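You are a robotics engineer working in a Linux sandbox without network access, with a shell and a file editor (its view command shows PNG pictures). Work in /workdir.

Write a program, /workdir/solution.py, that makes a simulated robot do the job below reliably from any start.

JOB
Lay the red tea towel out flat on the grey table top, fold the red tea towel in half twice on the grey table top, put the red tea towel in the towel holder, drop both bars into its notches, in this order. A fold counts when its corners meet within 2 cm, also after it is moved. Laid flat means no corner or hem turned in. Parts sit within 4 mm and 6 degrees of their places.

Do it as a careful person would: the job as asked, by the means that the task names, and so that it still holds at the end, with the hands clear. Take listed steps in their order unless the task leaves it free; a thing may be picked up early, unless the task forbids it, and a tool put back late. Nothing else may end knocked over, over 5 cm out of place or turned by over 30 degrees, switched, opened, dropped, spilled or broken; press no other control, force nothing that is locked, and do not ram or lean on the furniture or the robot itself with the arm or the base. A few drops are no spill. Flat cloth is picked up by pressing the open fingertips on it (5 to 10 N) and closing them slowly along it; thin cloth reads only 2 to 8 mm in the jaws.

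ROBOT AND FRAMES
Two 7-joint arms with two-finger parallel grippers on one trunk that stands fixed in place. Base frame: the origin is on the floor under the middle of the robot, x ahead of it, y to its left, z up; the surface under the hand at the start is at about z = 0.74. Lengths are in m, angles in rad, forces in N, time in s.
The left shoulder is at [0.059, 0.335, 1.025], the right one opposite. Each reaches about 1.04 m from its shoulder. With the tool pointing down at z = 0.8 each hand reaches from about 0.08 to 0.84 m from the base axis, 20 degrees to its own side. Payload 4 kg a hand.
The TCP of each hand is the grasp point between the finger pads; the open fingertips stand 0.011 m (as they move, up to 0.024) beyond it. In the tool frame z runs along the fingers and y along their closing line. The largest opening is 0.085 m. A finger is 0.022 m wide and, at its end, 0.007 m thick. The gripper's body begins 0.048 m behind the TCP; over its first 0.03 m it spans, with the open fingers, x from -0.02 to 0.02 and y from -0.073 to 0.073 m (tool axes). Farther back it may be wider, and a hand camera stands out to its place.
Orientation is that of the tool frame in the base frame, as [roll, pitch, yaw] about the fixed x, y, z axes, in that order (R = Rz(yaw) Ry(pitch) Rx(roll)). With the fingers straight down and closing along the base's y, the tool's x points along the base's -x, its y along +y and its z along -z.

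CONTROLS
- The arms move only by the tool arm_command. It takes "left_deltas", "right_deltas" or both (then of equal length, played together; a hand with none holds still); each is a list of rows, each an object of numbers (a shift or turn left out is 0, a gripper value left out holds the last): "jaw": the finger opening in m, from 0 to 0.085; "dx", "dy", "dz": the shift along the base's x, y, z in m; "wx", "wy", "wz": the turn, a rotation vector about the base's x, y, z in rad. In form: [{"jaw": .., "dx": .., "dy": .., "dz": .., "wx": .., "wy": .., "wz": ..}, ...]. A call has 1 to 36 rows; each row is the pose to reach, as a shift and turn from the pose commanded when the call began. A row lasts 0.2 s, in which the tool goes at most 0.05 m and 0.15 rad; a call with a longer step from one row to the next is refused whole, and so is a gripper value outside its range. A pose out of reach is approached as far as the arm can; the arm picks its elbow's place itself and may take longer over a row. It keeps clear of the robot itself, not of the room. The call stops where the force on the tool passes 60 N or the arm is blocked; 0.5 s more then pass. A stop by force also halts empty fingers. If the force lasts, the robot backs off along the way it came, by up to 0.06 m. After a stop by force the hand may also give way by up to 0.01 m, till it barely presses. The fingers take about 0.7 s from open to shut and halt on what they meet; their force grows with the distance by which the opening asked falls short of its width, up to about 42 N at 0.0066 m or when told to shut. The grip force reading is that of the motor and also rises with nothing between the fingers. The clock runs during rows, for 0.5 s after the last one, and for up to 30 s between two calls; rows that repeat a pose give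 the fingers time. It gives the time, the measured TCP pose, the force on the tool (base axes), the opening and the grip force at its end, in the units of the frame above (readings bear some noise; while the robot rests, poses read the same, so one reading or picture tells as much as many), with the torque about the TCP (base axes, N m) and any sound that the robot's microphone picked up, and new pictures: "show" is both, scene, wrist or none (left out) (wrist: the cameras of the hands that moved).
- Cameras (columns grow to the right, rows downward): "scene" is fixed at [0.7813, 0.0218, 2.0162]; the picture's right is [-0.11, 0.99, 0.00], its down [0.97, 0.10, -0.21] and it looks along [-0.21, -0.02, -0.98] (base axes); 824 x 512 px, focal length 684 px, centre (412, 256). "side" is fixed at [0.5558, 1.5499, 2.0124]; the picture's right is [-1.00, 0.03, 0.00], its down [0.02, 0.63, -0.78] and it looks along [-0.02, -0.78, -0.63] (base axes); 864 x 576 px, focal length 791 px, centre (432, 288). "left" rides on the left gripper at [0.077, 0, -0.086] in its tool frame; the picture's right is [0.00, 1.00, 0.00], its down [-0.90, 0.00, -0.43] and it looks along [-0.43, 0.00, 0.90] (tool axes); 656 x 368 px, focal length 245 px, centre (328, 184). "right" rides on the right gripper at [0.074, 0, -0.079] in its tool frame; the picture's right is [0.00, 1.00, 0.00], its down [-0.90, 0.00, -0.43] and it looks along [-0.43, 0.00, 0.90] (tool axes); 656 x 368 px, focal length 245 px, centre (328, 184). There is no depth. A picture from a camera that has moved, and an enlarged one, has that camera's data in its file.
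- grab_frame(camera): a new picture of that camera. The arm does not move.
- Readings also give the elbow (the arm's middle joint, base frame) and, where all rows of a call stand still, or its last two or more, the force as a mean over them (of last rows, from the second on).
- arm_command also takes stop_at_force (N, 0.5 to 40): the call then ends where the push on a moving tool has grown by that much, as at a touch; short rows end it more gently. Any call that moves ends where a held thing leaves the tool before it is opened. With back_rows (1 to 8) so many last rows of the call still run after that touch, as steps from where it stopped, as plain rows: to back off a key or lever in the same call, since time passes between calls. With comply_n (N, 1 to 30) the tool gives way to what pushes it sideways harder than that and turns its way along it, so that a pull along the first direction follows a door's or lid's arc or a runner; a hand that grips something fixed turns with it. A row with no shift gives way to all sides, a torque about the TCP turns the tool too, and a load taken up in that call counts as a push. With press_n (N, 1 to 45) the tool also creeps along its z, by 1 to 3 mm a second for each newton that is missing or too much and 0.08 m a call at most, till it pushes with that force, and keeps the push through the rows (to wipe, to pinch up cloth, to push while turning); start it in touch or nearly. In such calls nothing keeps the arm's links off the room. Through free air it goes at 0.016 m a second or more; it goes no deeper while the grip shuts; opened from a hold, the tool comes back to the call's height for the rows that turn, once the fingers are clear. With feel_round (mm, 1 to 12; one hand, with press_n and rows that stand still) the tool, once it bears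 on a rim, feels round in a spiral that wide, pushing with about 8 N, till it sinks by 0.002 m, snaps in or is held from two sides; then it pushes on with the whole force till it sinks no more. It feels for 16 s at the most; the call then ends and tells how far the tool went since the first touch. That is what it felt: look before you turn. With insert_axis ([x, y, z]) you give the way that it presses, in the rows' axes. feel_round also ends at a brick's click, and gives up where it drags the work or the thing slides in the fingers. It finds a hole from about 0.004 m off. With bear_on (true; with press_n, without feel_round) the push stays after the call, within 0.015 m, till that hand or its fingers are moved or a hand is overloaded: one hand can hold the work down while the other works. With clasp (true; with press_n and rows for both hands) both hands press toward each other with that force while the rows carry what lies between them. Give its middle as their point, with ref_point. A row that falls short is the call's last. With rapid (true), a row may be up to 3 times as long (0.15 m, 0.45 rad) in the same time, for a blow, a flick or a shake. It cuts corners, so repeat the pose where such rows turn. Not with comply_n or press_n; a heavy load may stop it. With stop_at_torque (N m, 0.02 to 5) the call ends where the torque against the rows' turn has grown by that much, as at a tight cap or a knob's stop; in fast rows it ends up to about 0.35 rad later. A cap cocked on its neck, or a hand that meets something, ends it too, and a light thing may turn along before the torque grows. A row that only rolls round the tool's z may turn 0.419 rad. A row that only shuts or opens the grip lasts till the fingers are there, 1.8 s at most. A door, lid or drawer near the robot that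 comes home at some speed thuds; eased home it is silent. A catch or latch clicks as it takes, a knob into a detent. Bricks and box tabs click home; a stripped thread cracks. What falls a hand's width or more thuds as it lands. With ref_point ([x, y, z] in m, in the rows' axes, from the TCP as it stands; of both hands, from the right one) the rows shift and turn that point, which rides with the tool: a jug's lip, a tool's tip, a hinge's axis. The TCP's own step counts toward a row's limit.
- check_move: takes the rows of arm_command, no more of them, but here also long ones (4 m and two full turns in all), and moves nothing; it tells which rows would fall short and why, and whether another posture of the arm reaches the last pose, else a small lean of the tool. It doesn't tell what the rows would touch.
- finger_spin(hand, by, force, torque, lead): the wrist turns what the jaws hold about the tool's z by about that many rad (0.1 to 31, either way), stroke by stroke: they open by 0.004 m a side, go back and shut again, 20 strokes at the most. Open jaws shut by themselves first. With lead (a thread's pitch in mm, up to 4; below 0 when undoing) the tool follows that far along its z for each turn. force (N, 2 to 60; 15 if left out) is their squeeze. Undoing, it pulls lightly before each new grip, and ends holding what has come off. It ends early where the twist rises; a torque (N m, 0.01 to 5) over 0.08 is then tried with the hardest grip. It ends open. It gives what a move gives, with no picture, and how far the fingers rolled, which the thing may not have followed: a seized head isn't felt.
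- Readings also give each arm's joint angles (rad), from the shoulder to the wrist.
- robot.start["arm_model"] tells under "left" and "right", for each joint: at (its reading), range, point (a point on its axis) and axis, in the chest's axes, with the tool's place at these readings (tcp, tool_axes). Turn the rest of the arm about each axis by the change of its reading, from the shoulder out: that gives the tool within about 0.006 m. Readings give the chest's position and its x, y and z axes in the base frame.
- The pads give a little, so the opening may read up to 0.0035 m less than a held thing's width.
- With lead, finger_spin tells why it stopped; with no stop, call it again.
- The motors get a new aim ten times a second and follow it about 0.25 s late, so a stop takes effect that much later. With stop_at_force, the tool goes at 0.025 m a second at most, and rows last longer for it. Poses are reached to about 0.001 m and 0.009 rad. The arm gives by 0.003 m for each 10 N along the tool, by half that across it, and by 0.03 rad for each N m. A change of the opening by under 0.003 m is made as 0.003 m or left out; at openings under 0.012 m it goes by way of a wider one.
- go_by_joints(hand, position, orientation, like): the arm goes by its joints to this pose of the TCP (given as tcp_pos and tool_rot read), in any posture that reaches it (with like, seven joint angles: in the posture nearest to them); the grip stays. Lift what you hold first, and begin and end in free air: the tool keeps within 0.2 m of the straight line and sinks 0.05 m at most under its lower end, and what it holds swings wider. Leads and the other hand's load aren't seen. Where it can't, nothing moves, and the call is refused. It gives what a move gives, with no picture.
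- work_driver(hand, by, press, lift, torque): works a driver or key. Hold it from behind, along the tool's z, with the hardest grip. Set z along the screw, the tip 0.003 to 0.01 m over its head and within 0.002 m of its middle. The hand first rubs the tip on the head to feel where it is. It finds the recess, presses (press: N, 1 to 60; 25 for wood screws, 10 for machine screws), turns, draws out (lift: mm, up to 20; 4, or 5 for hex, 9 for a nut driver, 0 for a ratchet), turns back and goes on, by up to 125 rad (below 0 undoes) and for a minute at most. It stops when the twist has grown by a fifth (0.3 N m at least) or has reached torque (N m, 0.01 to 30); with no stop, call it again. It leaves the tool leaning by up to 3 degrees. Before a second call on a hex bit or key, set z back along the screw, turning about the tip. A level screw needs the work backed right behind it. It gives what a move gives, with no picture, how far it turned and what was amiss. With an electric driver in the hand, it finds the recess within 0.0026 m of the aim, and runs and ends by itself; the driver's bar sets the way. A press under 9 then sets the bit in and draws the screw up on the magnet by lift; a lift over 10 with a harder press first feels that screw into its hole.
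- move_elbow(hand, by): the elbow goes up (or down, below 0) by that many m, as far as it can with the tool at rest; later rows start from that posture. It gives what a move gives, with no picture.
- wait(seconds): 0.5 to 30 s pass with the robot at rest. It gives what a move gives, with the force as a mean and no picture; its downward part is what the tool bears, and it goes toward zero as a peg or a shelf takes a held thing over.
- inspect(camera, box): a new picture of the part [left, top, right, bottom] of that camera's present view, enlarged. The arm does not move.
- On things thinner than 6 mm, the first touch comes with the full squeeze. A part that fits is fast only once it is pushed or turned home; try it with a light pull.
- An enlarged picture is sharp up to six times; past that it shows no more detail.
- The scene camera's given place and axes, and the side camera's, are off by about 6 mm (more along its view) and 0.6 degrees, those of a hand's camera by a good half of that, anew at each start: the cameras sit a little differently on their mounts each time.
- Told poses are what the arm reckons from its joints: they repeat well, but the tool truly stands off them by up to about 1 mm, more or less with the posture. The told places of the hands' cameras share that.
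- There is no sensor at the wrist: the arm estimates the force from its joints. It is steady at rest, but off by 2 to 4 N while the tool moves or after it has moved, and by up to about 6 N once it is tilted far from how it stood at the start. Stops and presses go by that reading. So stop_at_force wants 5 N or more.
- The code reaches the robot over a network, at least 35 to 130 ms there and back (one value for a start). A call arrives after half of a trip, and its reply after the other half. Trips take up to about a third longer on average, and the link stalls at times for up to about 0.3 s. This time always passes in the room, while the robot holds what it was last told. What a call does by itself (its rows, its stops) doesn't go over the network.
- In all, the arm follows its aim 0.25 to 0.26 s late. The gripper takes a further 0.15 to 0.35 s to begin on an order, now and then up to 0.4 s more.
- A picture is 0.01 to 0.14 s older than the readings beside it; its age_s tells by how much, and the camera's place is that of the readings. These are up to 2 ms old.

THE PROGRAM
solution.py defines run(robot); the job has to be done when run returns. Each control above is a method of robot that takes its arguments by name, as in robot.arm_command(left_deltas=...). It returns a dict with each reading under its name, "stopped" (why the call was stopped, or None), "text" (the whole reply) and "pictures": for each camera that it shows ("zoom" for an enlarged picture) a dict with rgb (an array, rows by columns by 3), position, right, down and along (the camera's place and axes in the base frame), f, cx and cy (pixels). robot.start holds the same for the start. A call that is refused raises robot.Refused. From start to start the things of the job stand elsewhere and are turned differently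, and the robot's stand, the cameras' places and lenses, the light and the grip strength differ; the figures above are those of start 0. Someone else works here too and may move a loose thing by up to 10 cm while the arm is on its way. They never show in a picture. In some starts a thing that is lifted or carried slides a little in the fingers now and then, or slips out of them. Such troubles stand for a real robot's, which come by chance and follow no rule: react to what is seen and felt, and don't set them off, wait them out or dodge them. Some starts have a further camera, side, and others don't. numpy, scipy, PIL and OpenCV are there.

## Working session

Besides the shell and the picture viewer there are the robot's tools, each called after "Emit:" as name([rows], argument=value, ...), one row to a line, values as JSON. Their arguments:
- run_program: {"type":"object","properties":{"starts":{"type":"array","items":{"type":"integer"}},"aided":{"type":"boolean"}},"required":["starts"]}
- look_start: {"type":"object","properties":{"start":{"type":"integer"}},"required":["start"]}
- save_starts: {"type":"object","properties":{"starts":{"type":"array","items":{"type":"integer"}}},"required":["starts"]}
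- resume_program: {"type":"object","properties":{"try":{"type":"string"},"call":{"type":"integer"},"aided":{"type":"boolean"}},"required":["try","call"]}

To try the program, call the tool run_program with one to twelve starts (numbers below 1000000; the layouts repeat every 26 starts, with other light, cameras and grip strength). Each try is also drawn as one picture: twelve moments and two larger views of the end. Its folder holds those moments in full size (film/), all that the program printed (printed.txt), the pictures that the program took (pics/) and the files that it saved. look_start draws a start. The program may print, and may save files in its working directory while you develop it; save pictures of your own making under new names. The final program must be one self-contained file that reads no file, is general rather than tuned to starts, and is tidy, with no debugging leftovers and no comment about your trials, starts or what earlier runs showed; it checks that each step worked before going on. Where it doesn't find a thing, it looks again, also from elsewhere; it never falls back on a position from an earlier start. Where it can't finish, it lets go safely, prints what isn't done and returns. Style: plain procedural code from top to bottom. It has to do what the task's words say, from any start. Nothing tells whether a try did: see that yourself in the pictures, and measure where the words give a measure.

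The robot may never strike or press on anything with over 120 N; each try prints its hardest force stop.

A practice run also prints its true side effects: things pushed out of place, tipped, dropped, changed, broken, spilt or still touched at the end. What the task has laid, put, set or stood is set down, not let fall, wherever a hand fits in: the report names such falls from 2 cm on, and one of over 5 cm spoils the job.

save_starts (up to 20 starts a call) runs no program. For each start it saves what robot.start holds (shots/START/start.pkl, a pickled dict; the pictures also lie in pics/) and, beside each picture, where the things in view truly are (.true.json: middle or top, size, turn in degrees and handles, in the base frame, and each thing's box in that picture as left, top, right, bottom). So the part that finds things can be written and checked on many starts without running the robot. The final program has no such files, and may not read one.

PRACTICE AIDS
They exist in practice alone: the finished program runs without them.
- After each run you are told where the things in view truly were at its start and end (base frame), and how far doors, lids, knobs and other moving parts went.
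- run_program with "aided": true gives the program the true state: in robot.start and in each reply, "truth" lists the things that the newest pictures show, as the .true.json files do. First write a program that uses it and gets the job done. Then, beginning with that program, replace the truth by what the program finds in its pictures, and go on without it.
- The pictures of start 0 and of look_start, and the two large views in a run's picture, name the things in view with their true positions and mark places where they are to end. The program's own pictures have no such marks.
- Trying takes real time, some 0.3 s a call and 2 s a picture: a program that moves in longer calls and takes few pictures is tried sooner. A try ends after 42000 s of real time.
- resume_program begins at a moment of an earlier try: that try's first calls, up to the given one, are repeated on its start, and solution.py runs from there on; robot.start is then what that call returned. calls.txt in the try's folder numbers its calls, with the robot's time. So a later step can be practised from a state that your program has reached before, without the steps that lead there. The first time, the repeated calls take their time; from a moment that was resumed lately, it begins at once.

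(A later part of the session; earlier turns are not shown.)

View /tmp/m0.png

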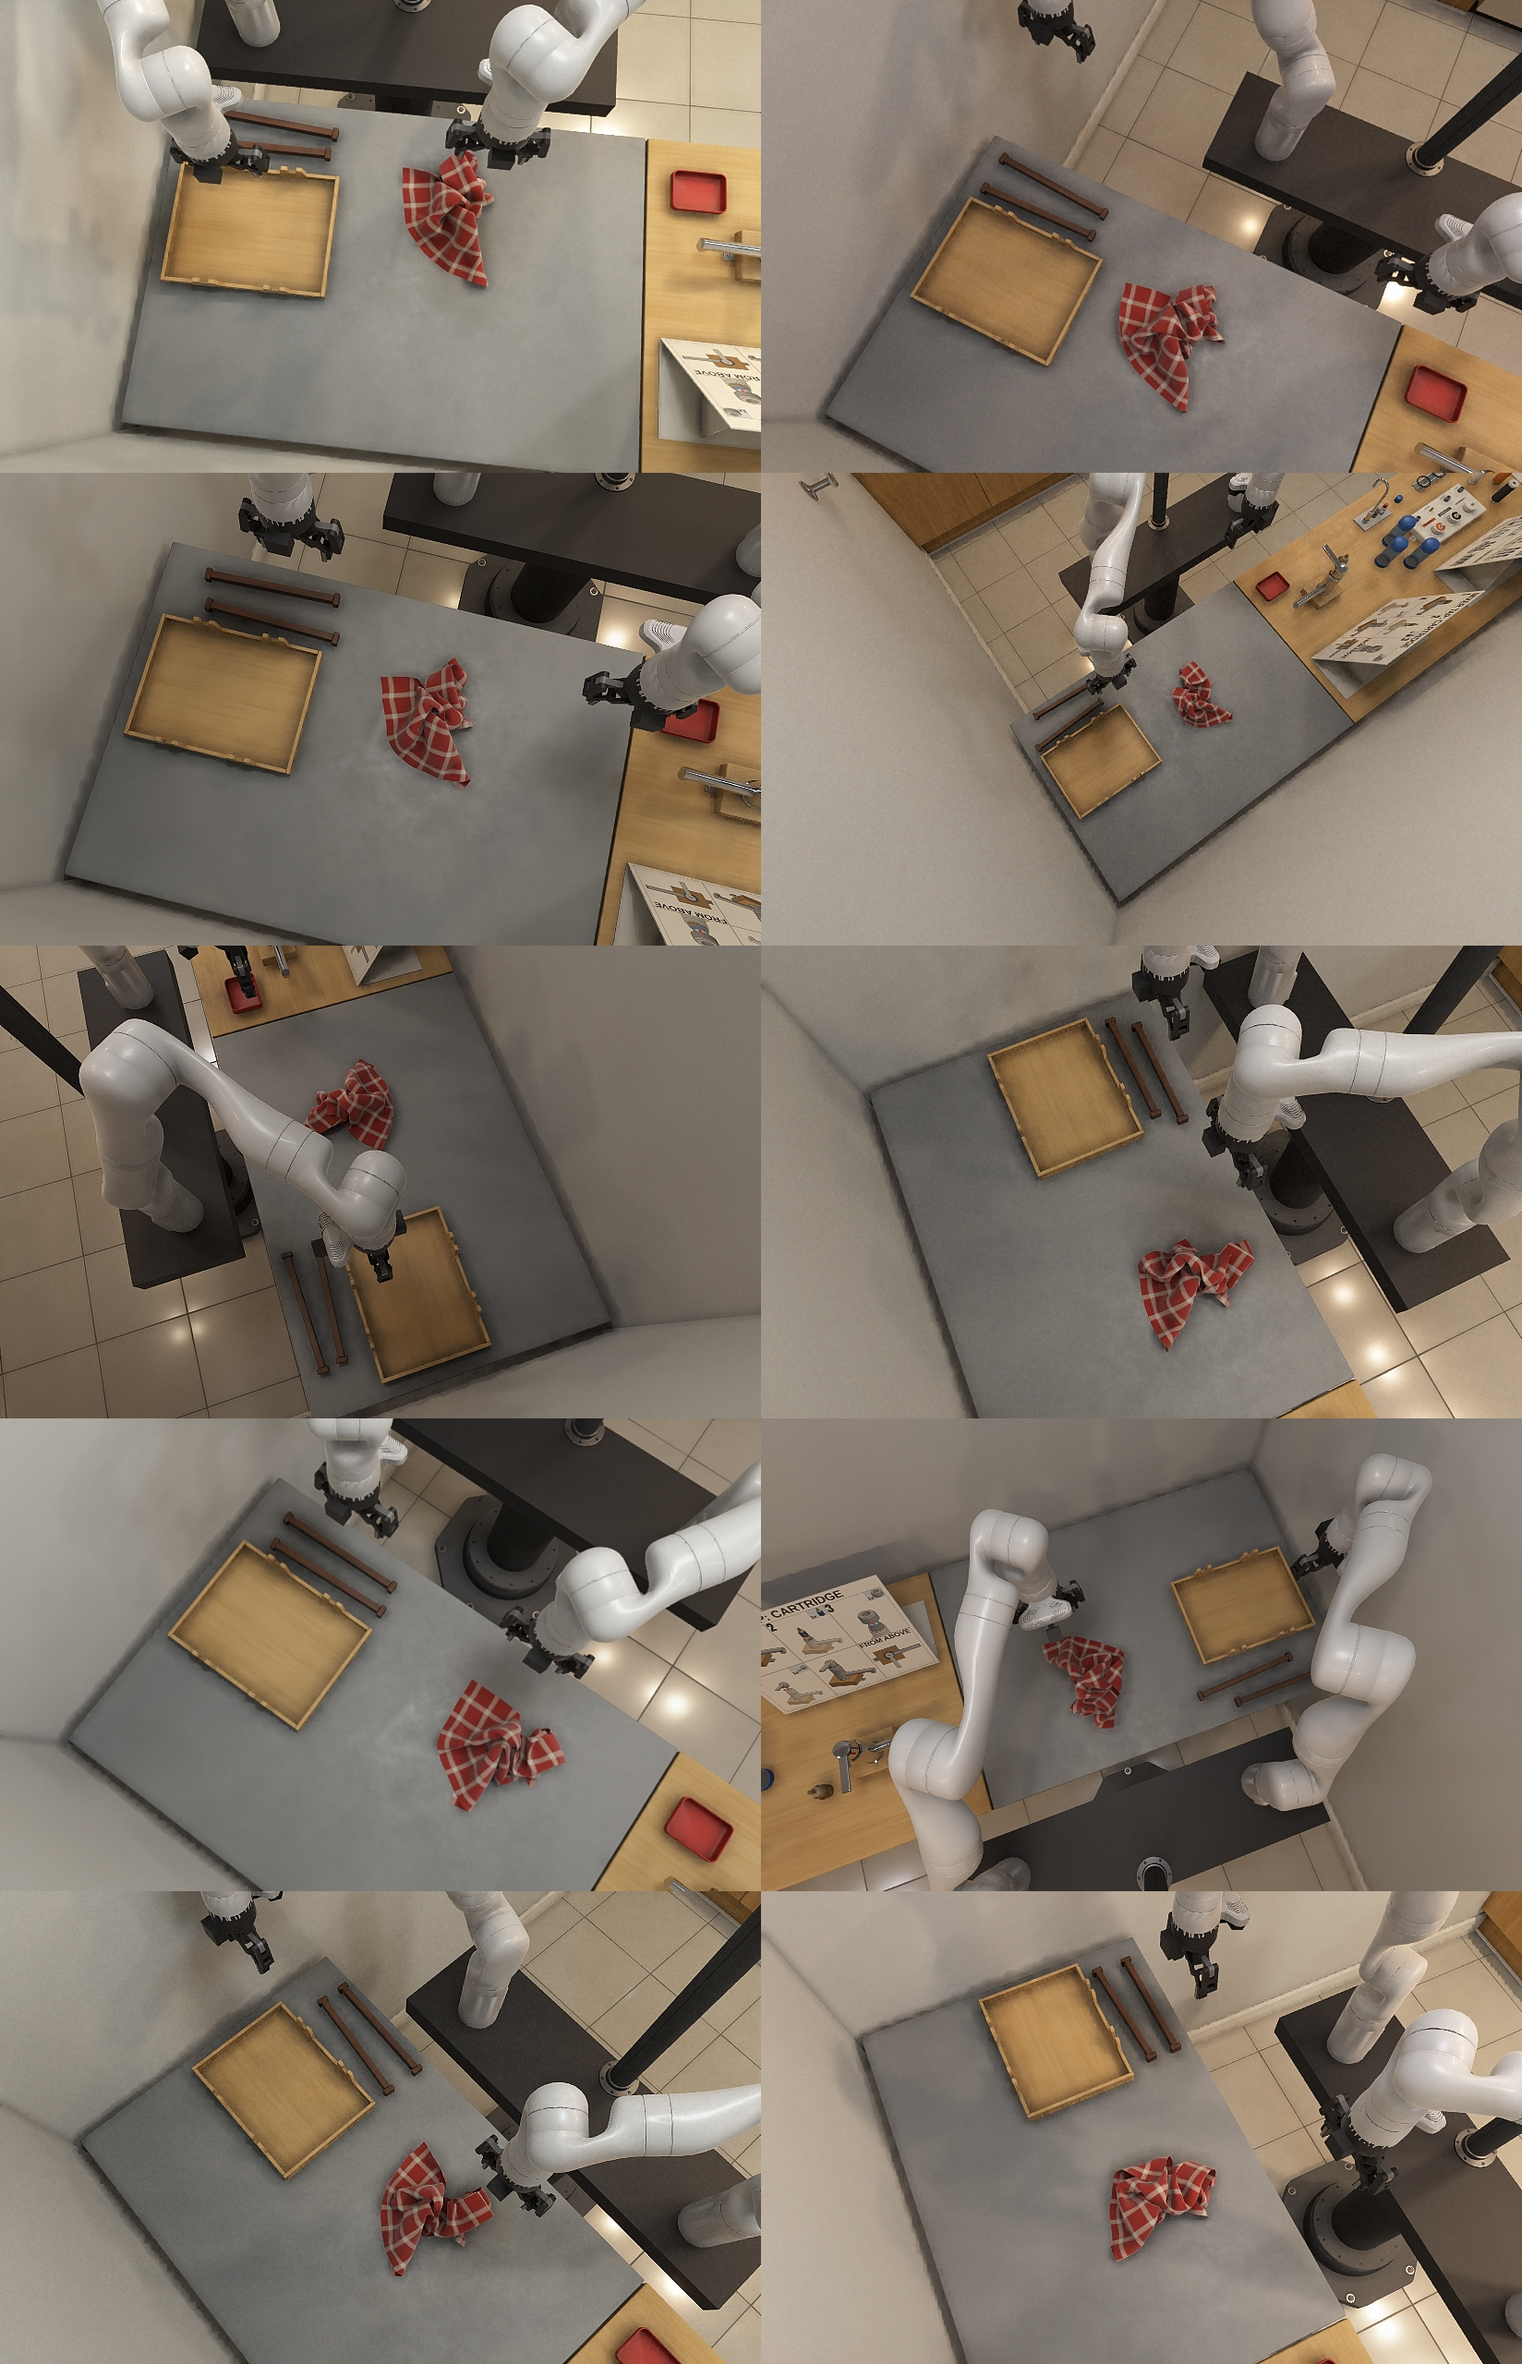

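View /tmp/m1.png

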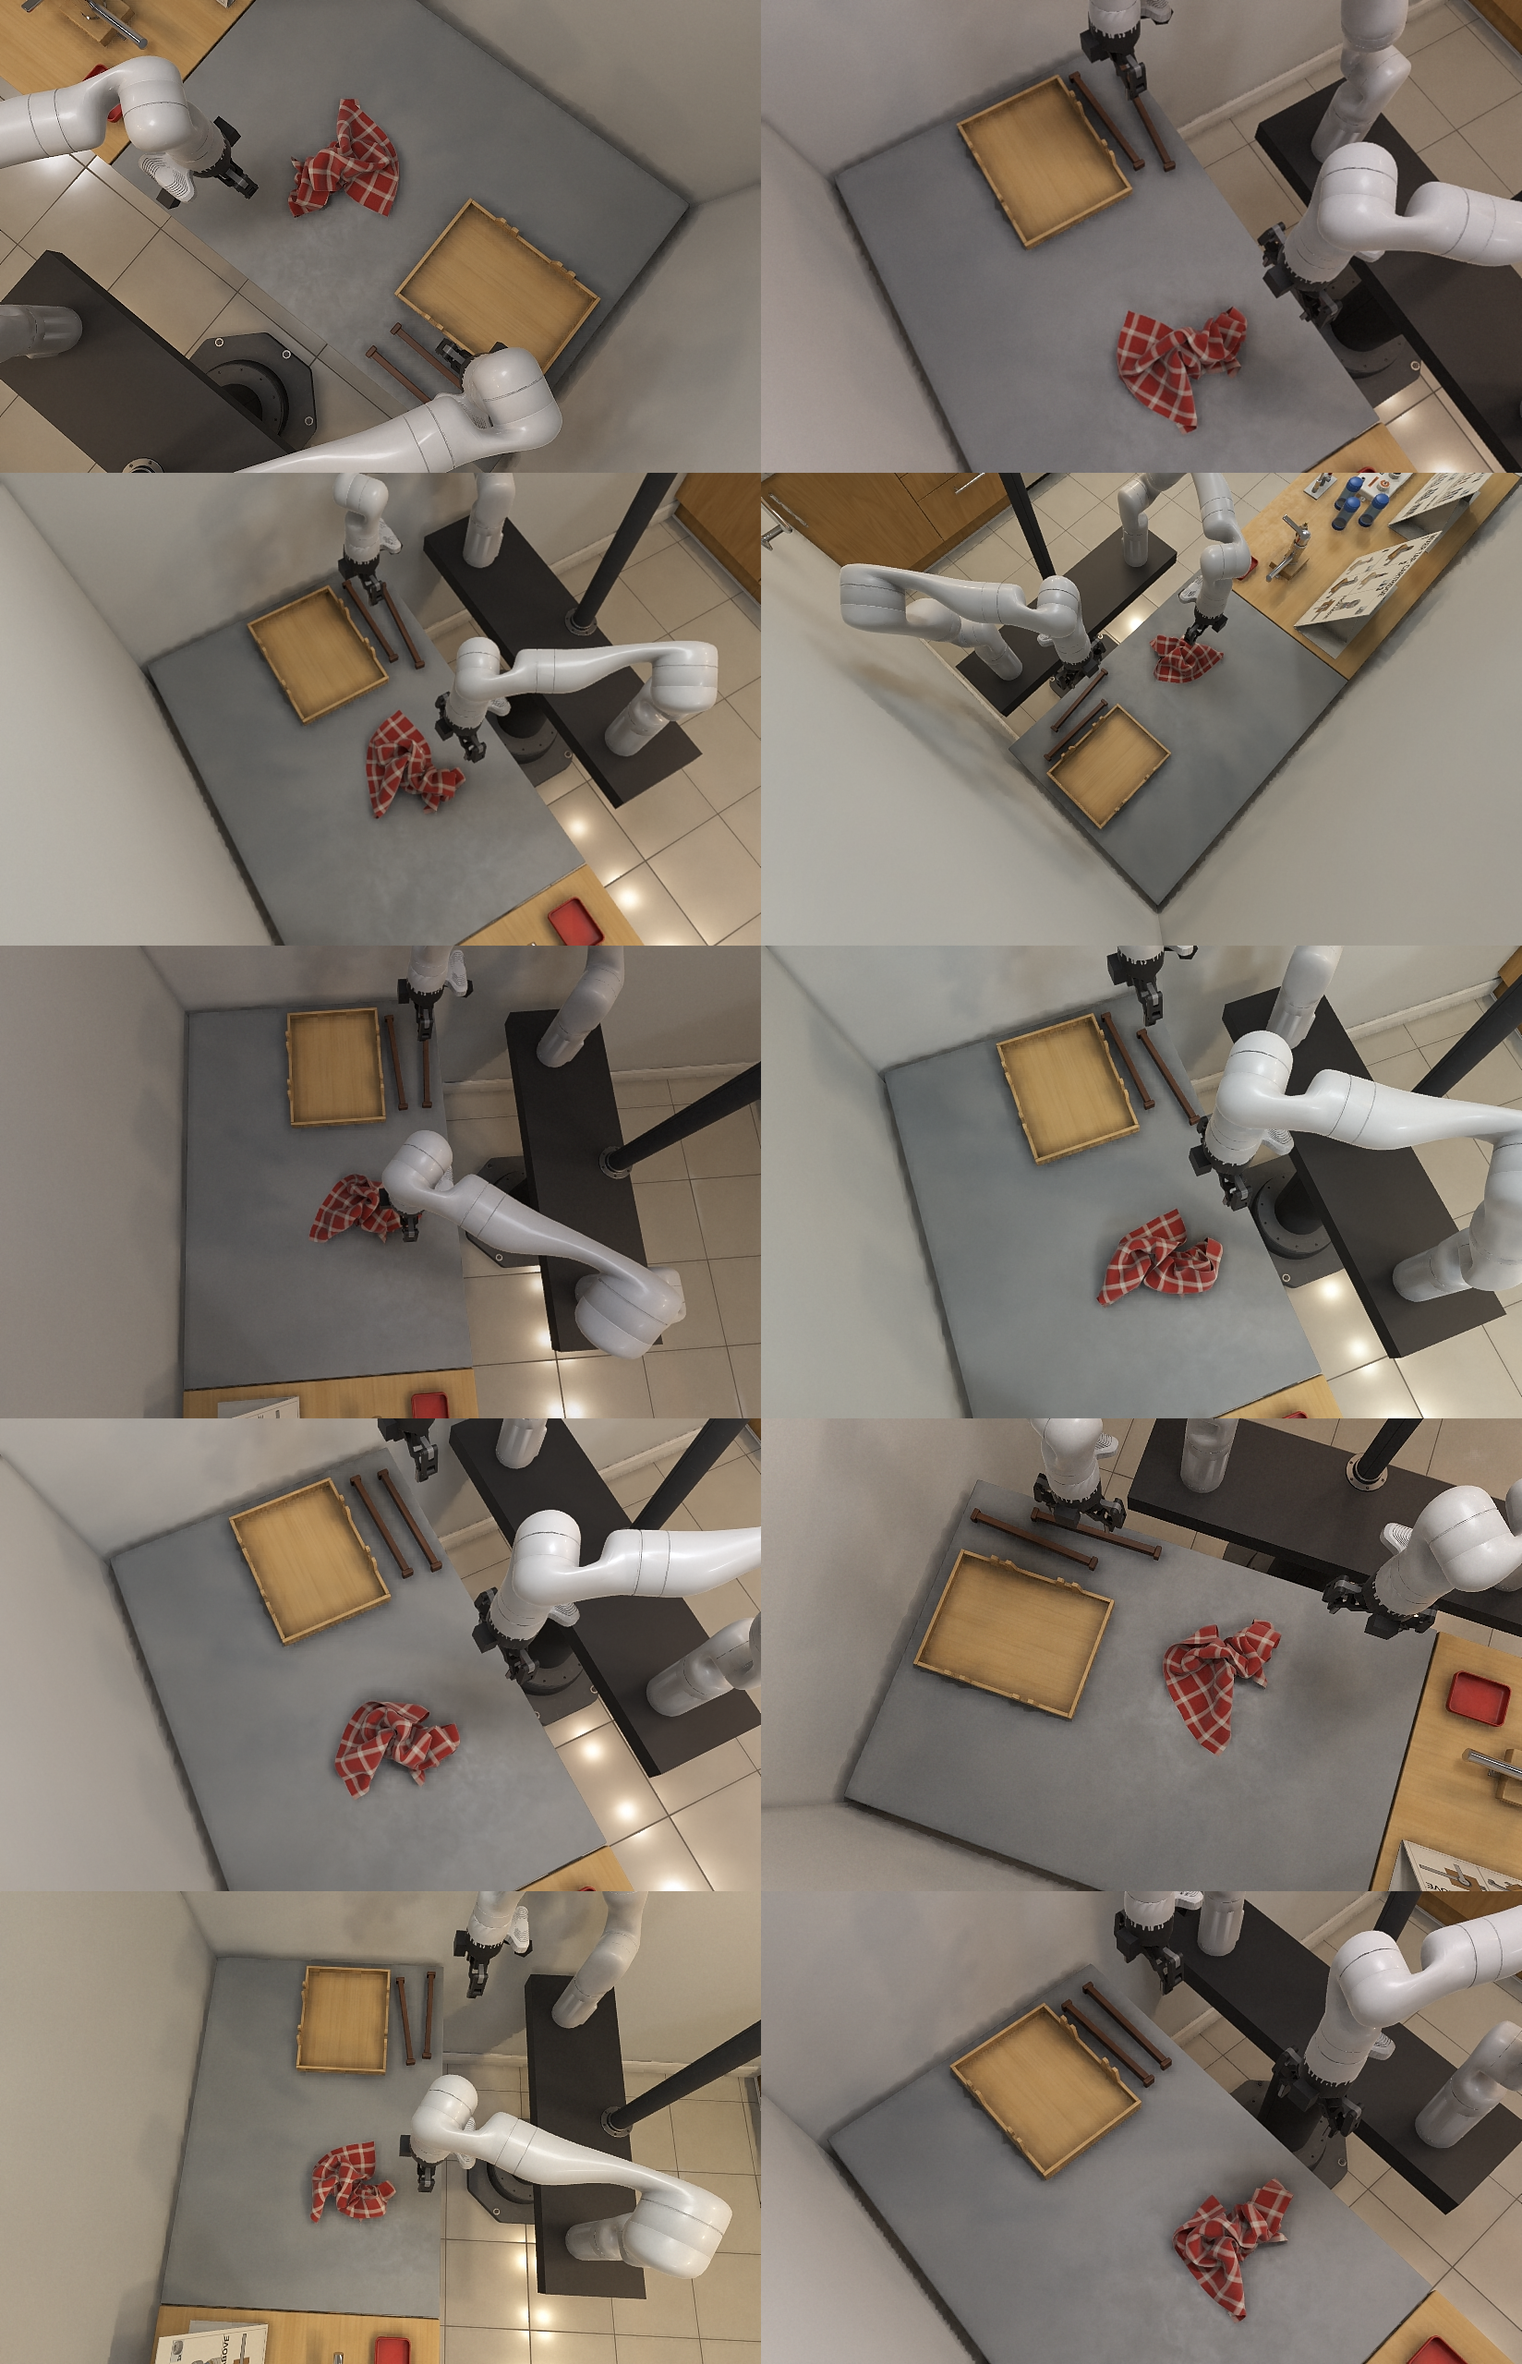

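```bash
cd /workdir; cat > solution.py <<'E'
import os, sys, time
def run(robot):
    print(os.getcwd(), sys.version)
    t=time.time()
    r=robot.inspect(camera='side', box=[365,180,525,280]); print(r['text'], time.time()-t)
    print({k:(v if k!='rgb' else v.shape) for k,v in r['pictures']['zoom'].items()})
    r=robot.inspect(camera='scene', box=[400,155,580,320]); print(r['text'], time.time()-t)
    r=robot.inspect(camera='right', box=[180,0,460,250]); print(r['text'], time.time()-t)
    r=robot.inspect(camera='right', box=[320,190,430,250]); print(r['text'], time.time()-t)
    r=robot.inspect(camera='left', box=[200,10,400,210]); print(r['text'], time.time()-t)
    print({k:(v if k!='rgb' else v.shape) for k,v in r['pictures']['zoom'].items()})
    print(r.keys(), r.get('truth'))
    r=robot.arm_command(left_deltas=[{'dz':0.01*i} for i in range(1,11)]); print(r['text'], r.keys(), time.time()-t)
    print(r.get('truth'))
    r=robot.check_move(left_deltas=[{'dx':0.2*i} for i in range(1,4)]); print(r, time.time()-t)
    r=robot.wait(seconds=5); print(r['text'], time.time()-t)
E
```

```text
(no output)
```

Emit:
run_program(starts=[0], aided=true)

```text
start 0: the program ran to its end; ended at 9 s after 8 calls; force stops 0; side effects: none; picture: runs/002_start0/film.png
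truly, at the start (base frame, m): red tea towel middle [0.424, 0.136, 0.764], its own corners [[0.403, 0.217, 0.745], [0.323, 0.13, 0.741], [0.355, 0.019, 0.758], [0.584, 0.217, 0.746]], 20% lying open; grey table top top [0.578, 0.026, 0.74], turned -90.0 degrees; towel holder top [0.518, -0.274, 0.748], turned -90.0 degrees; dark wooden bar middle [0.284, -0.263, 0.751], turned -5.0 degrees; dark wooden bar middle [0.341, -0.274, 0.751], turned -180.0 degrees; towel holder middle [0.518, -0.274, 0.77], turned -90.0 degrees
truly, at the end (base frame, m): red tea towel middle [0.424, 0.136, 0.764], its own corners [[0.403, 0.217, 0.745], [0.323, 0.13, 0.741], [0.355, 0.019, 0.758], [0.584, 0.217, 0.746]], 20% lying open; grey table top top [0.578, 0.026, 0.74], turned -90.0 degrees; towel holder top [0.518, -0.274, 0.748], turned -90.0 degrees; dark wooden bar middle [0.284, -0.263, 0.751], turned -5.0 degrees; dark wooden bar middle [0.341, -0.274, 0.751], turned -180.0 degrees; towel holder middle [0.518, -0.274, 0.77], turned -90.0 degrees
'yaw': -5.0, 'tilt': 0, 'foot_top_z': [0.74, 0.762]}, {'name': 'dark wooden bar', 'centre': [0.341, -0.274, 0.751], 'size': [0.026, 0.28, 0.022], 'yaw': -180.0, 'tilt': 0, 'foot_top_z': [0.74, 0.762]}, {'name': 'towel holder', 'centre': [0.518, -0.274, 0.77], 'size': [0.332, 0.252, 0.06], 'yaw': -90.0, 'tilt': 0, 'foot_top_z': [0.74, 0.8]}]
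{'stopped': None, 'text': 'left hand would fall short: row 1, 2, 3 (row 1: joint 6 at its end (1 is at the shoulder); short by 0.067 m and 0.0 rad; no clear posture reaches the last pose from here)', 'left hand would fall short': 'row 1, 2, 3 (row 1: joint 6 at its end (1 is at the shoulder); short by 0.067 m and 0.0 rad; no clear posture reaches the last pose from here)', 'truth': [{'name': 'red tea towel', 'centre': [0.424, 0.136, 0.764], 'corners': [[0.296, 0.141, 0.742], [0.355, 0.019, 0.758], [0.567, 0.144, 0.741], [0.584, 0.217, 0.746]], 'top_z': 0.814, 'own_corners': [[0.403, 0.217, 0.745], [0.323, 0.13, 0.741], [0.355, 0.019, 0.758], [0.584, 0.217, 0.746]], 'lies_open': 0.2}, {'name': 'grey table top', 'top': [0.578, 0.026, 0.74], 'size': [0.998, 0.69], 'yaw': -90.0}, {'name': 'towel holder', 'top': [0.518, -0.274, 0.748], 'size': [0.316, 0.236], 'yaw': -90.0}, {'name': 'dark wooden bar', 'centre': [0.284, -0.263, 0.751], 'size': [0.026, 0.28, 0.022], 'yaw': -5.0, 'tilt': 0, 'foot_top_z': [0.74, 0.762]}, {'name': 'dark wooden bar', 'centre': [0.341, -0.274, 0.751], 'size': [0.026, 0.28, 0.022], 'yaw': -180.0, 'tilt': 0, 'foot_top_z': [0.74, 0.762]}, {'name': 'towel holder', 'centre': [0.518, -0.274, 0.77], 'size': [0.332, 0.252, 0.06], 'yaw': -90.0, 'tilt': 0, 'foot_top_z': [0.74, 0.8]}], 'pictures': {}} 14.996968984603882
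time_s: 8.8
left_tcp_pos: [0.4326, 0.1557, 1.1966]
left_tool_rot: [-3.141, 0.0, -3.14]
left_contact_force: [0.6, 0.3, -0.3]
left_mean force: [0.62, 0.24, -0.34]
left_moment: [0.03, -0.03, -0.13]
left_width: 0.0851
left_grasp_force: 0.0
left_joint angles: [-0.112, 0.368, -0.925, 1.056, 0.304, 1.845, 2.445]
left_elbow: [0.2051, 0.354, 1.4189]
right_tcp_pos: [0.4749, -0.2626, 1.0245]
right_tool_rot: [-3.141, 0.0, -3.14]
right_contact_force: [0.0, 0.0, -0.1]
right_mean force: [-0.03, -0.04, 0.01]
right_moment: [-0.01, 0.0, 0.0]
right_width: 0.0851
right_grasp_force: 0.1
right_joint angles: [-0.469, 0.435, -0.93, 1.562, 0.356, 1.325, 2.641]
right_elbow: [0.21, -0.4149, 1.409]
chest position: [-0.0002, 0.0002, 1.0248]
chest axes: [[1.0, 0.0, 0.0], [0.0, 1.0, 0.0], [0.0, 0.0, 1.0]] 27.41177272796631
```

```bash
cd /workdir; ls -R runs | head -50; cut -c1-300 runs/002_start0/printed.txt | grep -v '^right_\|^left_\|chest pos'; cat runs/002_start0/calls.txt | cut -c1-200
```

```text
runs:
002_start0

runs/002_start0:
calls.txt
film
film.png
pics
printed.txt
solution.py

runs/002_start0/film:
00_0s.png
01_0s.png
02_0s.png
03_9s.png
04_9s.png
05_9s.png
06_9s.png
07_9s.png
08_9s.png
09_9s.png
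10_9s.png
11_9s.png

runs/002_start0/pics:
000_left.json
000_left.png
000_right.json
000_right.png
000_scene.json
000_scene.png
000_side.json
000_side.png
001_zoom.json
001_zoom.png
002_zoom.json
002_zoom.png
003_zoom.json
003_zoom.png
004_zoom.json
004_zoom.png
005_zoom.json
005_zoom.png
/workdir/runs/002_start0 3.13.15 (main, Aug  5 2026, 12:25:43) [GCC 15.3.0]
5.40 times; it has an f, cx and cy of its own 1.9894928932189941
{'position': array([0.5558, 1.5499, 2.0124]), 'right': array([-0.9995,  0.0307,  0.    ]), 'down': array([ 0.0192,  0.6256, -0.7799]), 'along': array([-0.024 , -0.7795, -0.6259]), 'f': 4272.9, 'cx': 361.8, 'cy': 601.2, 'age_s': 0.096, 'rgb': (576, 864, 3)}
3.10 times; it has an f, cx and cy of its own 3.6950998306274414
1.47 times; it has an f, cx and cy of its own 5.06817889213562
5.96 times; it has an f, cx and cy of its own 6.294300556182861
1.84 times; it has an f, cx and cy of its own 7.4955408573150635
{'position': array([0.3558, 0.1545, 1.1832]), 'right': array([-1.3e-03,  1.0e+00,  3.0e-04]), 'down': array([0.9025, 0.0011, 0.4308]), 'along': array([ 4.308e-01,  8.000e-04, -9.025e-01]), 'f': 451.2, 'cx': 379.5, 'cy': 320.2, 'age_s': 0.031, 'rgb': (368, 656, 3)}
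dict_keys(['stopped', 'text', '1.84 times; it has an f, cx and cy of its own', 'truth', 'pictures']) [{'name': 'red tea towel', 'centre': [0.424, 0.136, 0.764], 'corners': [[0.296, 0.141, 0.742], [0.355, 0.019, 0.758], [0.567, 0.144, 0.741], [0.584, 0.217, 0.746]], 'top_z': 0.814, 'own_corners': [[0
time_s: 3.1
left joints allow a turn about the tool's z of: [0.873, -5.76]
chest axes: [[1.0, 0.0, 0.0], [0.0, 1.0, 0.0], [0.0, 0.0, 1.0]] dict_keys(['stopped', 'text', 'time_s', 'left_tcp_pos', 'left_tool_rot', 'left_contact_force', 'left_moment', 'left_width', 'left_grasp_force', 'left_joint angles', 'left_elbow', 'right_tcp_pos', 'right_tool_rot', 'right_contact_force',
[{'name': 'red tea towel', 'centre': [0.424, 0.136, 0.764], 'corners': [[0.296, 0.141, 0.742], [0.355, 0.019, 0.758], [0.567, 0.144, 0.741], [0.584, 0.217, 0.746]], 'top_z': 0.814, 'own_corners': [[0.403, 0.217, 0.745], [0.323, 0.13, 0.741], [0.355, 0.019, 0.758], [0.584, 0.217, 0.746]], 'lies_open'
{'stopped': None, 'text': 'left hand would fall short: row 1, 2, 3 (row 1: joint 6 at its end (1 is at the shoulder); short by 0.067 m and 0.0 rad; no clear posture reaches the last pose from here)', 'left hand would fall short': 'row 1, 2, 3 (row 1: joint 6 at its end (1 is at the shoulder); short 
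time_s: 8.8
chest axes: [[1.0, 0.0, 0.0], [0.0, 1.0, 0.0], [0.0, 0.0, 1.0]] 27.41177272796631
1 0.1 s inspect
2 0.2 s inspect
3 0.3 s inspect
4 0.4 s inspect
5 0.5 s inspect
6 3.1 s arm_command
7 3.2 s check_move
8 8.8 s wait
```

```bash
cd /workdir; mkdir -p tools; cat > tools/mont.py <<'E'
import sys
from PIL import Image, ImageDraw
out, cols, w = sys.argv[1], int(sys.argv[2]), int(sys.argv[3])
ims=[]
for f in sys.argv[4:]:
    im=Image.open(f).convert('RGB'); im=im.resize((w,int(im.height*w/im.width)),Image.LANCZOS)
    ImageDraw.Draw(im).text((3,3),'/'.join(f.split('/')[-3:]),fill=(255,255,0)); ims.append(im)
rows=[ims[i:i+cols] for i in range(0,len(ims),cols)]
W=Image.new('RGB',(w*cols,sum(max(i.height for i in r) for r in rows))); y=0
for r in rows:
    for k,i in enumerate(r): W.paste(i,(k*w,y))
    y+=max(i.height for i in r)
W.save(out)
E
python3 tools/mont.py /tmp/m.png 2 760 runs/002_start0/pics/00[1-4]_zoom.png
```

```text
(no output)
```

View /tmp/m.png

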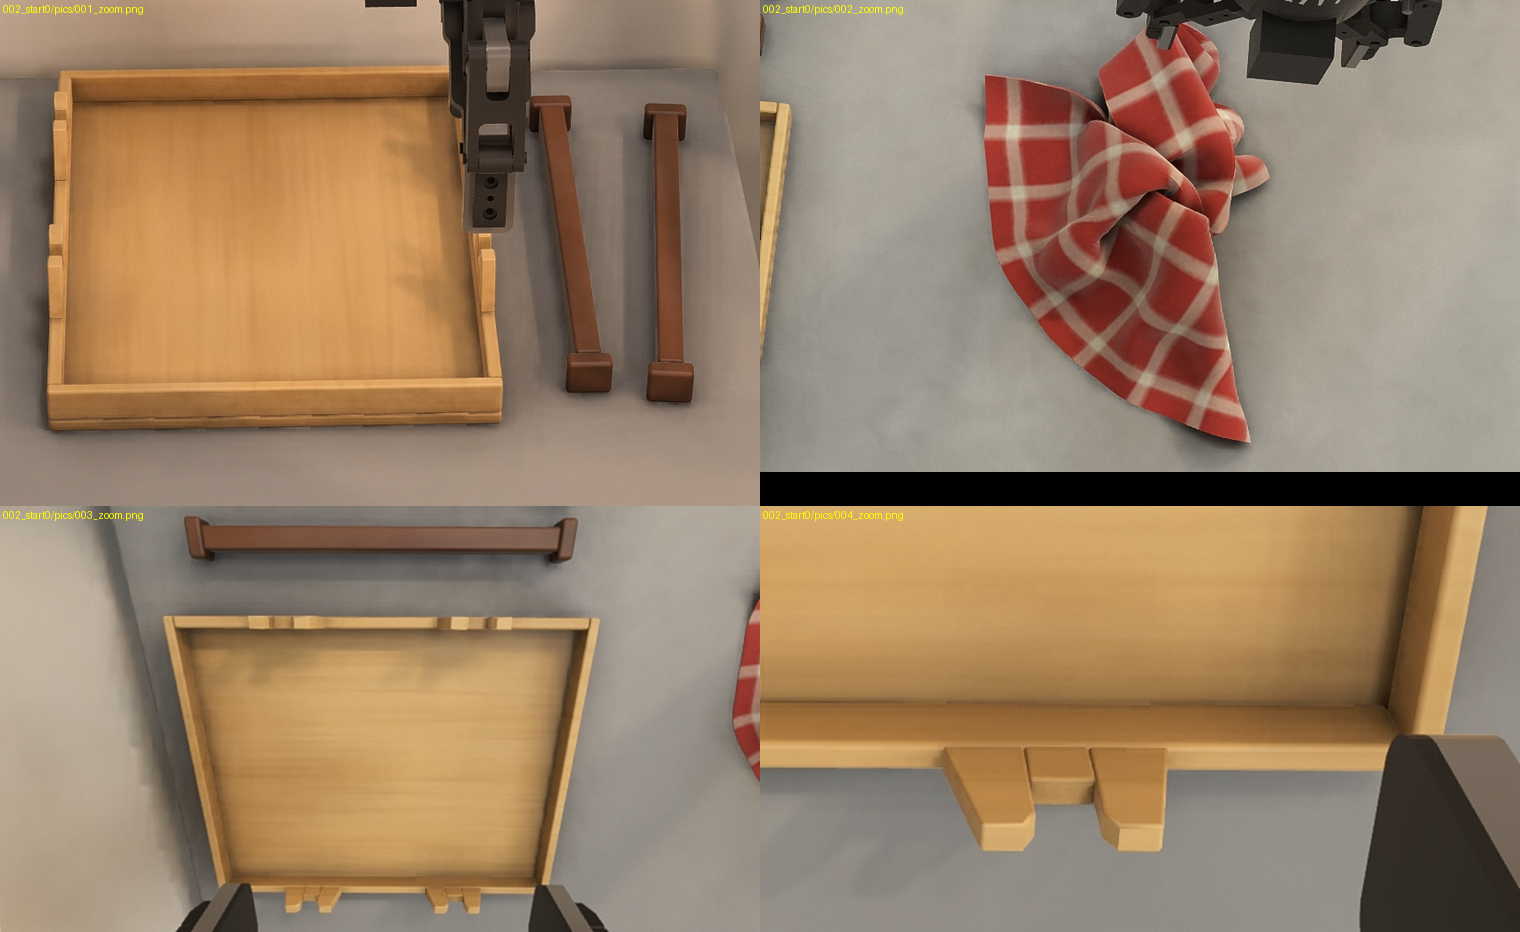

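```bash
cd /workdir; cat > /tmp/a.py <<'E'
import json,pickle,numpy as np
for s in range(20):
    d=pickle.load(open(f'shots/{s}/start.pkl','rb'))
    sc=d['pictures']['scene']
    print(s,'L',np.round(d['left_tcp_pos'],2),round(d['left_tool_rot'][2],1),np.round(d['left_joint angles'],1),'R',np.round(d['right_tcp_pos'],2),round(d['right_tool_rot'][2],1),np.round(d['right_joint angles'],1),'cam',np.round(sc['position'],2),sc['f'],d['pictures']['left']['f'])
E
python3 /tmp/a.py
```

```text
0 L [0.43 0.16 1.1 ] -3.1 [-0.2  0.4 -0.9  1.4  0.3  1.5  2.4] R [ 0.47 -0.26  1.02] -3.1 [-0.5  0.4 -0.9  1.6  0.4  1.3  2.6] cam [0.78 0.02 2.02] 684.0 245.2
1 L [ 0.37 -0.03  1.05] -3.1 [ 0.9  0.4  0.1  1.3 -0.   1.4  2.3] R [ 0.21 -0.78  1.02] -3.1 [-0.9  0.4  0.5  1.4 -0.2  1.3 -1.7] cam [ 0.76 -0.35  2.04] 653.6 245.2
2 L [ 0.54 -0.01  1.08] -3.1 [ 0.6  0.7 -0.1  0.7  0.1  1.7  2.5] R [ 0.43 -0.54  1.11] -3.1 [ 0.1  0.3  0.9  1.3 -0.3  1.6 -2.4] cam [ 0.82 -0.33  2.02] 703.4 245.2
3 L [ 0.37 -0.03  1.11] -3.1 [ 0.8  0.4 -0.   1.2  0.   1.6  2.3] R [ 0.49 -0.57  1.02] 3.1 [-0.2  0.5  0.6  1.4 -0.3  1.4 -2.4] cam [ 0.8  -0.69  1.99] 387.7 245.2
4 L [ 0.38 -0.01  1.09] -3.1 [ 0.8  0.4 -0.   1.2  0.   1.5  2.3] R [ 0.45 -0.6   1.04] -3.1 [-0.3  0.4  0.5  1.4 -0.2  1.4 -2.3] cam [ 0.41 -0.77  1.95] 561.9 245.2
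5 L [0.44 0.12 1.08] -3.1 [ 0.2  0.3 -0.4  1.4  0.1  1.5  2.5] R [ 0.42 -0.18  1.07] -3.1 [-0.2  0.3 -0.8  1.5  0.2  1.4  2.5] cam [0.73 0.4  1.98] 654.7 245.2
6 L [0.52 0.16 1.04] 3.1 [-0.   0.5 -0.6  1.3  0.3  1.4  2.6] R [ 0.51 -0.2   1.05] -3.1 [-0.2  0.5 -0.9  1.4  0.4  1.5  2.5] cam [0.84 0.08 2.04] 699.7 245.2
7 L [0.54 0.01 1.09] 3.1 [ 0.5  0.7 -0.1  0.7  0.1  1.7  2.5] R [ 0.45 -0.56  1.06] 3.1 [-0.2  0.4  0.6  1.4 -0.2  1.4 -2.4] cam [ 0.18 -0.05  1.99] 508.5 245.2
8 L [0.38 0.01 1.01] 3.1 [ 0.8  0.4 -0.   1.5  0.   1.3  2.3] R [ 0.44 -0.61  1.05] 3.1 [-0.3  0.4  0.5  1.4 -0.2  1.4 -2.3] cam [0.67 0.05 2.01] 661.9 245.2
9 L [ 0.37 -0.04  1.09] -3.1 [ 0.9  0.4  0.1  1.2 -0.   1.5  2.3] R [ 0.43 -0.46  1.07] -3.1 [ 0.4  0.2  0.9  1.6 -0.2  1.4 -2.6] cam [0.78 0.1  1.96] 648.6 245.2
10 L [0.51 0.18 1.04] 3.1 [-0.2  0.5 -0.8  1.3  0.4  1.4  2.5] R [ 0.51 -0.34  1.04] 3.1 [ 0.7  0.5  1.2  1.5 -0.5  1.5 -2.7] cam [ 0.48 -0.17  2.02] 673.7 245.2
11 L [ 0.45 -0.07  1.1 ] 3.1 [ 0.9  0.6  0.2  0.8 -0.1  1.7  2.4] R [ 0.47 -0.53  1.08] -3.1 [ 0.1  0.4  0.8  1.3 -0.3  1.5 -2.4] cam [0.76 0.04 1.97] 686.3 245.2
12 L [0.51 0.19 1.03] -3.1 [-0.2  0.5 -0.8  1.4  0.4  1.4  2.5] R [ 0.49 -0.24  1.  ] -3.1 [-0.4  0.5 -1.   1.6  0.5  1.3  2.5] cam [0.89 0.52 2.29] 703.4 245.2
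13 L [0.53 0.13 1.01] -3.1 [ 0.1  0.6 -0.6  1.3  0.3  1.4  2.5] R [ 0.41 -0.22  1.09] -3.1 [-0.6  0.4 -1.4  1.6  0.4  1.5  2.4] cam [ 0.76 -0.38  1.97] 394.8 245.2
14 L [0.53 0.13 1.03] 3.1 [ 0.   0.6 -0.7  1.2  0.4  1.5  2.4] R [ 0.46 -0.29  1.03] -3.1 [-0.6  0.4 -1.   1.6  0.4  1.3  2.7] cam [0.6 0.3 2. ] 533.5 245.2
15 L [0.46 0.06 1.11] -3.1 [ 0.4  0.4 -0.3  1.1  0.1  1.6  2.5] R [ 0.45 -0.3   1.11] -3.1 [-0.8  0.5 -1.4  1.4  0.5  1.6  2.6] cam [0.68 0.31 1.98] 617.2 245.2
16 L [0.43 0.16 1.06] 3.1 [-0.   0.3 -0.6  1.5  0.2  1.4  2.5] R [ 0.41 -0.2   1.09] -3.1 [-0.5  0.3 -1.1  1.5  0.3  1.5  2.5] cam [0.73 0.38 1.99] 663.8 245.2
17 L [ 0.38 -0.01  1.09] 3.1 [ 0.8  0.4 -0.   1.3  0.   1.5  2.3] R [ 0.34 -0.47  1.01] -3.1 [-0.   0.   0.5  1.9 -0.   1.2 -2.6] cam [ 0.71 -0.24  2.03] 703.4 245.2
18 L [0.51 0.2  1.05] 3.1 [-0.1  0.4 -0.6  1.3  0.2  1.4  2.7] R [ 0.41 -0.2   1.11] -3.1 [-0.5  0.4 -1.3  1.5  0.4  1.6  2.4] cam [0.59 0.41 1.98] 506.8 245.2
19 L [0.42 0.19 1.07] -3.1 [-0.1  0.2 -0.6  1.6  0.1  1.4  2.6] R [ 0.43 -0.17  1.07] -3.1 [-0.2  0.3 -0.8  1.5  0.2  1.4  2.5] cam [0.91 0.36 1.95] 700.3 245.2
```

```bash
cd /workdir; cat > core.py <<'E'
import math

import cv2
import numpy as np
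from scipy.spatial.transform import Rotation

HANDS = ("left", "right")
DOWN = np.diag([-1.0, 1.0, -1.0])
UP = np.array([0.0, 0.0, 1.0])
TOP = 0.74
S = {}


def unit(v):
    v = np.asarray(v, float)
    return v / (np.linalg.norm(v) + 1e-12)


def turn(vector):
    return Rotation.from_rotvec(vector).as_matrix()


def turn_vector(matrix):
    return Rotation.from_matrix(matrix).as_rotvec()


def tool_axes(yaw, lean=(0.0, 0.0)):
    """Fingers down, turned by yaw, then leant so that the tips point along lean (rad)."""
    return turn([lean[1], -lean[0], 0.0]) @ turn([0.0, 0.0, yaw]) @ DOWN


def note(reply):
    if "left_tcp_pos" in reply:
        S["now"] = reply
    if "truth" in reply:
        S["truth"] = reply["truth"]
    return reply


def pose(hand):
    now = S["now"]
    return np.array(now[hand + "_tcp_pos"], float), Rotation.from_euler("xyz", now[hand + "_tool_rot"]).as_matrix()


def width(hand):
    return S["now"][hand + "_width"]


def force(hand):
    return np.array(S["now"][hand + "_contact_force"])


def play(paths, **options):
    """Plays lists of (place, axes, jaw), one entry a row, in as many calls as it takes."""
    count = max(len(p) for p in paths.values())
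    paths = {h: list(p) + [p[-1]] * (count - len(p)) for h, p in paths.items()}
    size = math.ceil(count / math.ceil(count / 36))
    for first in range(0, count, size):
        rows = {}
        for hand, path in paths.items():
            p0, r0 = pose(hand)
            rows[hand + "_deltas"] = []
            for p, r, jaw in path[first:first + size]:
                row = dict(zip(("dx", "dy", "dz", "wx", "wy", "wz"), map(float, np.r_[p - p0, turn_vector(r @ r0.T)])))
                if jaw is not None:
                    row["jaw"] = float(jaw)
                rows[hand + "_deltas"].append(row)
        reply = note(S["robot"].arm_command(**rows, **options))
        if reply["stopped"]:
            print('   stopped:', reply["stopped"])
            break
    return reply


def move(speed=0.22, spin=0.7, hold=0, options=None, **goals):
    """Moves the hands together through lists of (place, axes, jaw), easing in and out of each leg."""
    goals = {h: g if isinstance(g, list) else [g] for h, g in goals.items()}
    last = {h: pose(h) for h in goals}
    paths = {h: [] for h in goals}
    for leg in range(max(len(g) for g in goals.values())):
        ends = {h: g[min(leg, len(g) - 1)] for h, g in goals.items()}
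        steps = {h: (np.asarray(e[0], float) - last[h][0], turn_vector(e[1] @ last[h][1].T)) for h, e in ends.items()}
        count = max(1, *(math.ceil(max(np.linalg.norm(d) / speed, np.linalg.norm(w) / spin) / 0.2) for d, w in steps.values()))
        for hand, (d, w) in steps.items():
            for i in range(1, count + 1):
                paths[hand].append((last[hand][0] + d * i / count, turn(w * i / count) @ last[hand][1], ends[hand][2]))
            last[hand] = paths[hand][-1][:2]
    for path in paths.values():
        path += [path[-1]] * hold
    return play(paths, **(options or {}))


def project(pic, points):
    d = np.asarray(points, float) - pic["position"]
    depth = d @ pic["along"]
    return np.stack([pic["cx"] + pic["f"] * (d @ pic["right"]) / depth, pic["cy"] + pic["f"] * (d @ pic["down"]) / depth], -1)


def on_plane(pic, pixels, z):
    px = np.asarray(pixels, float)
    ray = pic["along"] + ((px[..., :1] - pic["cx"]) * pic["right"] + (px[..., 1:] - pic["cy"]) * pic["down"]) / pic["f"]
    return pic["position"] + ray * (z - pic["position"][2]) / ray[..., 2:]
E
cat > dev.py <<'E'
import time, pickle
T0=time.time()
def begin(robot):
    S['robot']=robot; note(robot.start)
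    S['cams']=dict(robot.start.get('pictures') or {})
def cam(name):
    if name not in S['cams']:
        S['cams'][name]=note(S['robot'].grab_frame(camera=name))['pictures'][name]
    return S['cams'][name]
def thing(name,key=None):
    return [t for t in S['truth'] if t['name']==name and (key is None or key in t)]
def tc(): return np.array(thing('red tea towel')[0]['own_corners'])
def st(tag):
    n=S['now']; t=thing('red tea towel') if 'truth' in S else None
    print(f"[{tag}] t={n['time_s']} real={time.time()-T0:.0f}", *(f"{h[0]}:{np.round(n[h+'_tcp_pos'],3).tolist()} w={n[h+'_width']} g={n[h+'_grasp_force']} F={n[h+'_contact_force']}" for h in HANDS))
    if t: print('      ',t[0]['own_corners'],t[0]['lies_open'],t[0]['top_z'], {k:v for k,v in t[0].items() if k not in ('name','centre','corners','top_z','own_corners','lies_open','box')} or '')
def zoom(name,c,r):
    pic=cam(name); u=project(pic,c); k=pic['f']*r/((np.array(c)-pic['position'])@pic['along']); h,w=pic['rgb'].shape[:2]
    b=[max(0,u[0]-k*w/h),max(0,u[1]-k),min(w,u[0]+k*w/h),min(h,u[1]+k)]
    return note(S['robot'].inspect(camera=name,box=[int(x) for x in b]))['pictures']['zoom']
def snap(name): return note(S['robot'].grab_frame(camera=name))['pictures'][name]
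E
cat > solution.py <<'E'
exec(open('/workdir/core.py').read()); exec(open('/workdir/dev.py').read())
def run(robot):
    begin(robot); c=tc(); st('start')
    pl=np.array([0.557,0.199,0.0]); pr=np.array([0.377,0.038,0.0])
    Rl=tool_axes(math.radians(90-5)); Rr=tool_axes(math.radians(-175))
    move(left=[(pl+[0,0,0.95],tool_axes(0.7),0.05),(pl+[0,0,0.85],Rl,0.05)], right=[(np.array([0.4,-0.1,0.95]),tool_axes(-1.5),0.05),(pr+[0,0,0.85],Rr,0.05)],options=dict(show='both')); st('above')
    move(left=(pl+[0,0,0.772],Rl,0.05),right=(pr+[0,0,0.772],Rr,0.05),speed=0.1); st('near')
    move(left=(pl+[0,0,0.745],Rl,0.05),options=dict(stop_at_force=6),speed=0.02); st('touch L')
    print(S['now']['text'])
    snap('left')
    p,R=pose('left')
    play({'left':[(p,R,j) for j in list(np.linspace(0.05,0,12))+[0,0]]},press_n=7,show='wrist'); st('closed L')
    print(S['now']['text'])
    p,R=pose('right')
    play({'right':[(p,R,j) for j in [0.05]*8+list(np.linspace(0.05,0,12))+[0,0]]},press_n=7,show='wrist'); st('closed R')
    zoom('side',[0.47,0.12,0.78],0.15)
    move(left=(pl+[0,0,0.85],Rl,0),right=(pr+[0,0,0.85],Rr,0),speed=0.1,options=dict(show='wrist')); st('lift')
    zoom('side',[0.47,0.12,0.8],0.15)
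    Rl=tool_axes(math.radians(90)); Rr=tool_axes(math.radians(-90))
    move(left=([0.5,0.31,1.1],Rl,0),right=([0.5,0.07,1.1],Rr,0),speed=0.15,options=dict(show='wrist')); st('lift2')
    zoom('side',[0.5,0.2,0.95],0.3)
    Rl=tool_axes(math.radians(90),(0.9,0)); Rr=tool_axes(math.radians(-90),(0.9,0))
    move(left=([0.8,0.315,1.29],Rl,0),right=([0.8,0.065,1.29],Rr,0),speed=0.2,options=dict(show='both')); st('lift3')
    zoom('side',[0.8,0.2,1.0],0.35)
    move(left=[([0.78,0.315,1.2],Rl,0),([0.3,0.315,0.785],tool_axes(math.radians(90),(0.3,0)),0)],right=[([0.78,0.065,1.2],Rr,0),([0.3,0.065,0.785],tool_axes(math.radians(-90),(0.3,0)),0)],speed=0.15,options=dict(show='both')); st('laid')
    move(left=(*pose('left'),0.05),right=(*pose('right'),0.05),hold=3); st('open')
    move(left=(pose('left')[0]+[0,0,0.1],pose('left')[1],0.05),right=(pose('right')[0]+[0,0,0.1],pose('right')[1],0.05),options=dict(show='both')); st('up')
    zoom('scene',[0.55,0.2,0.74],0.33)
E
```

```text
(no output)
```

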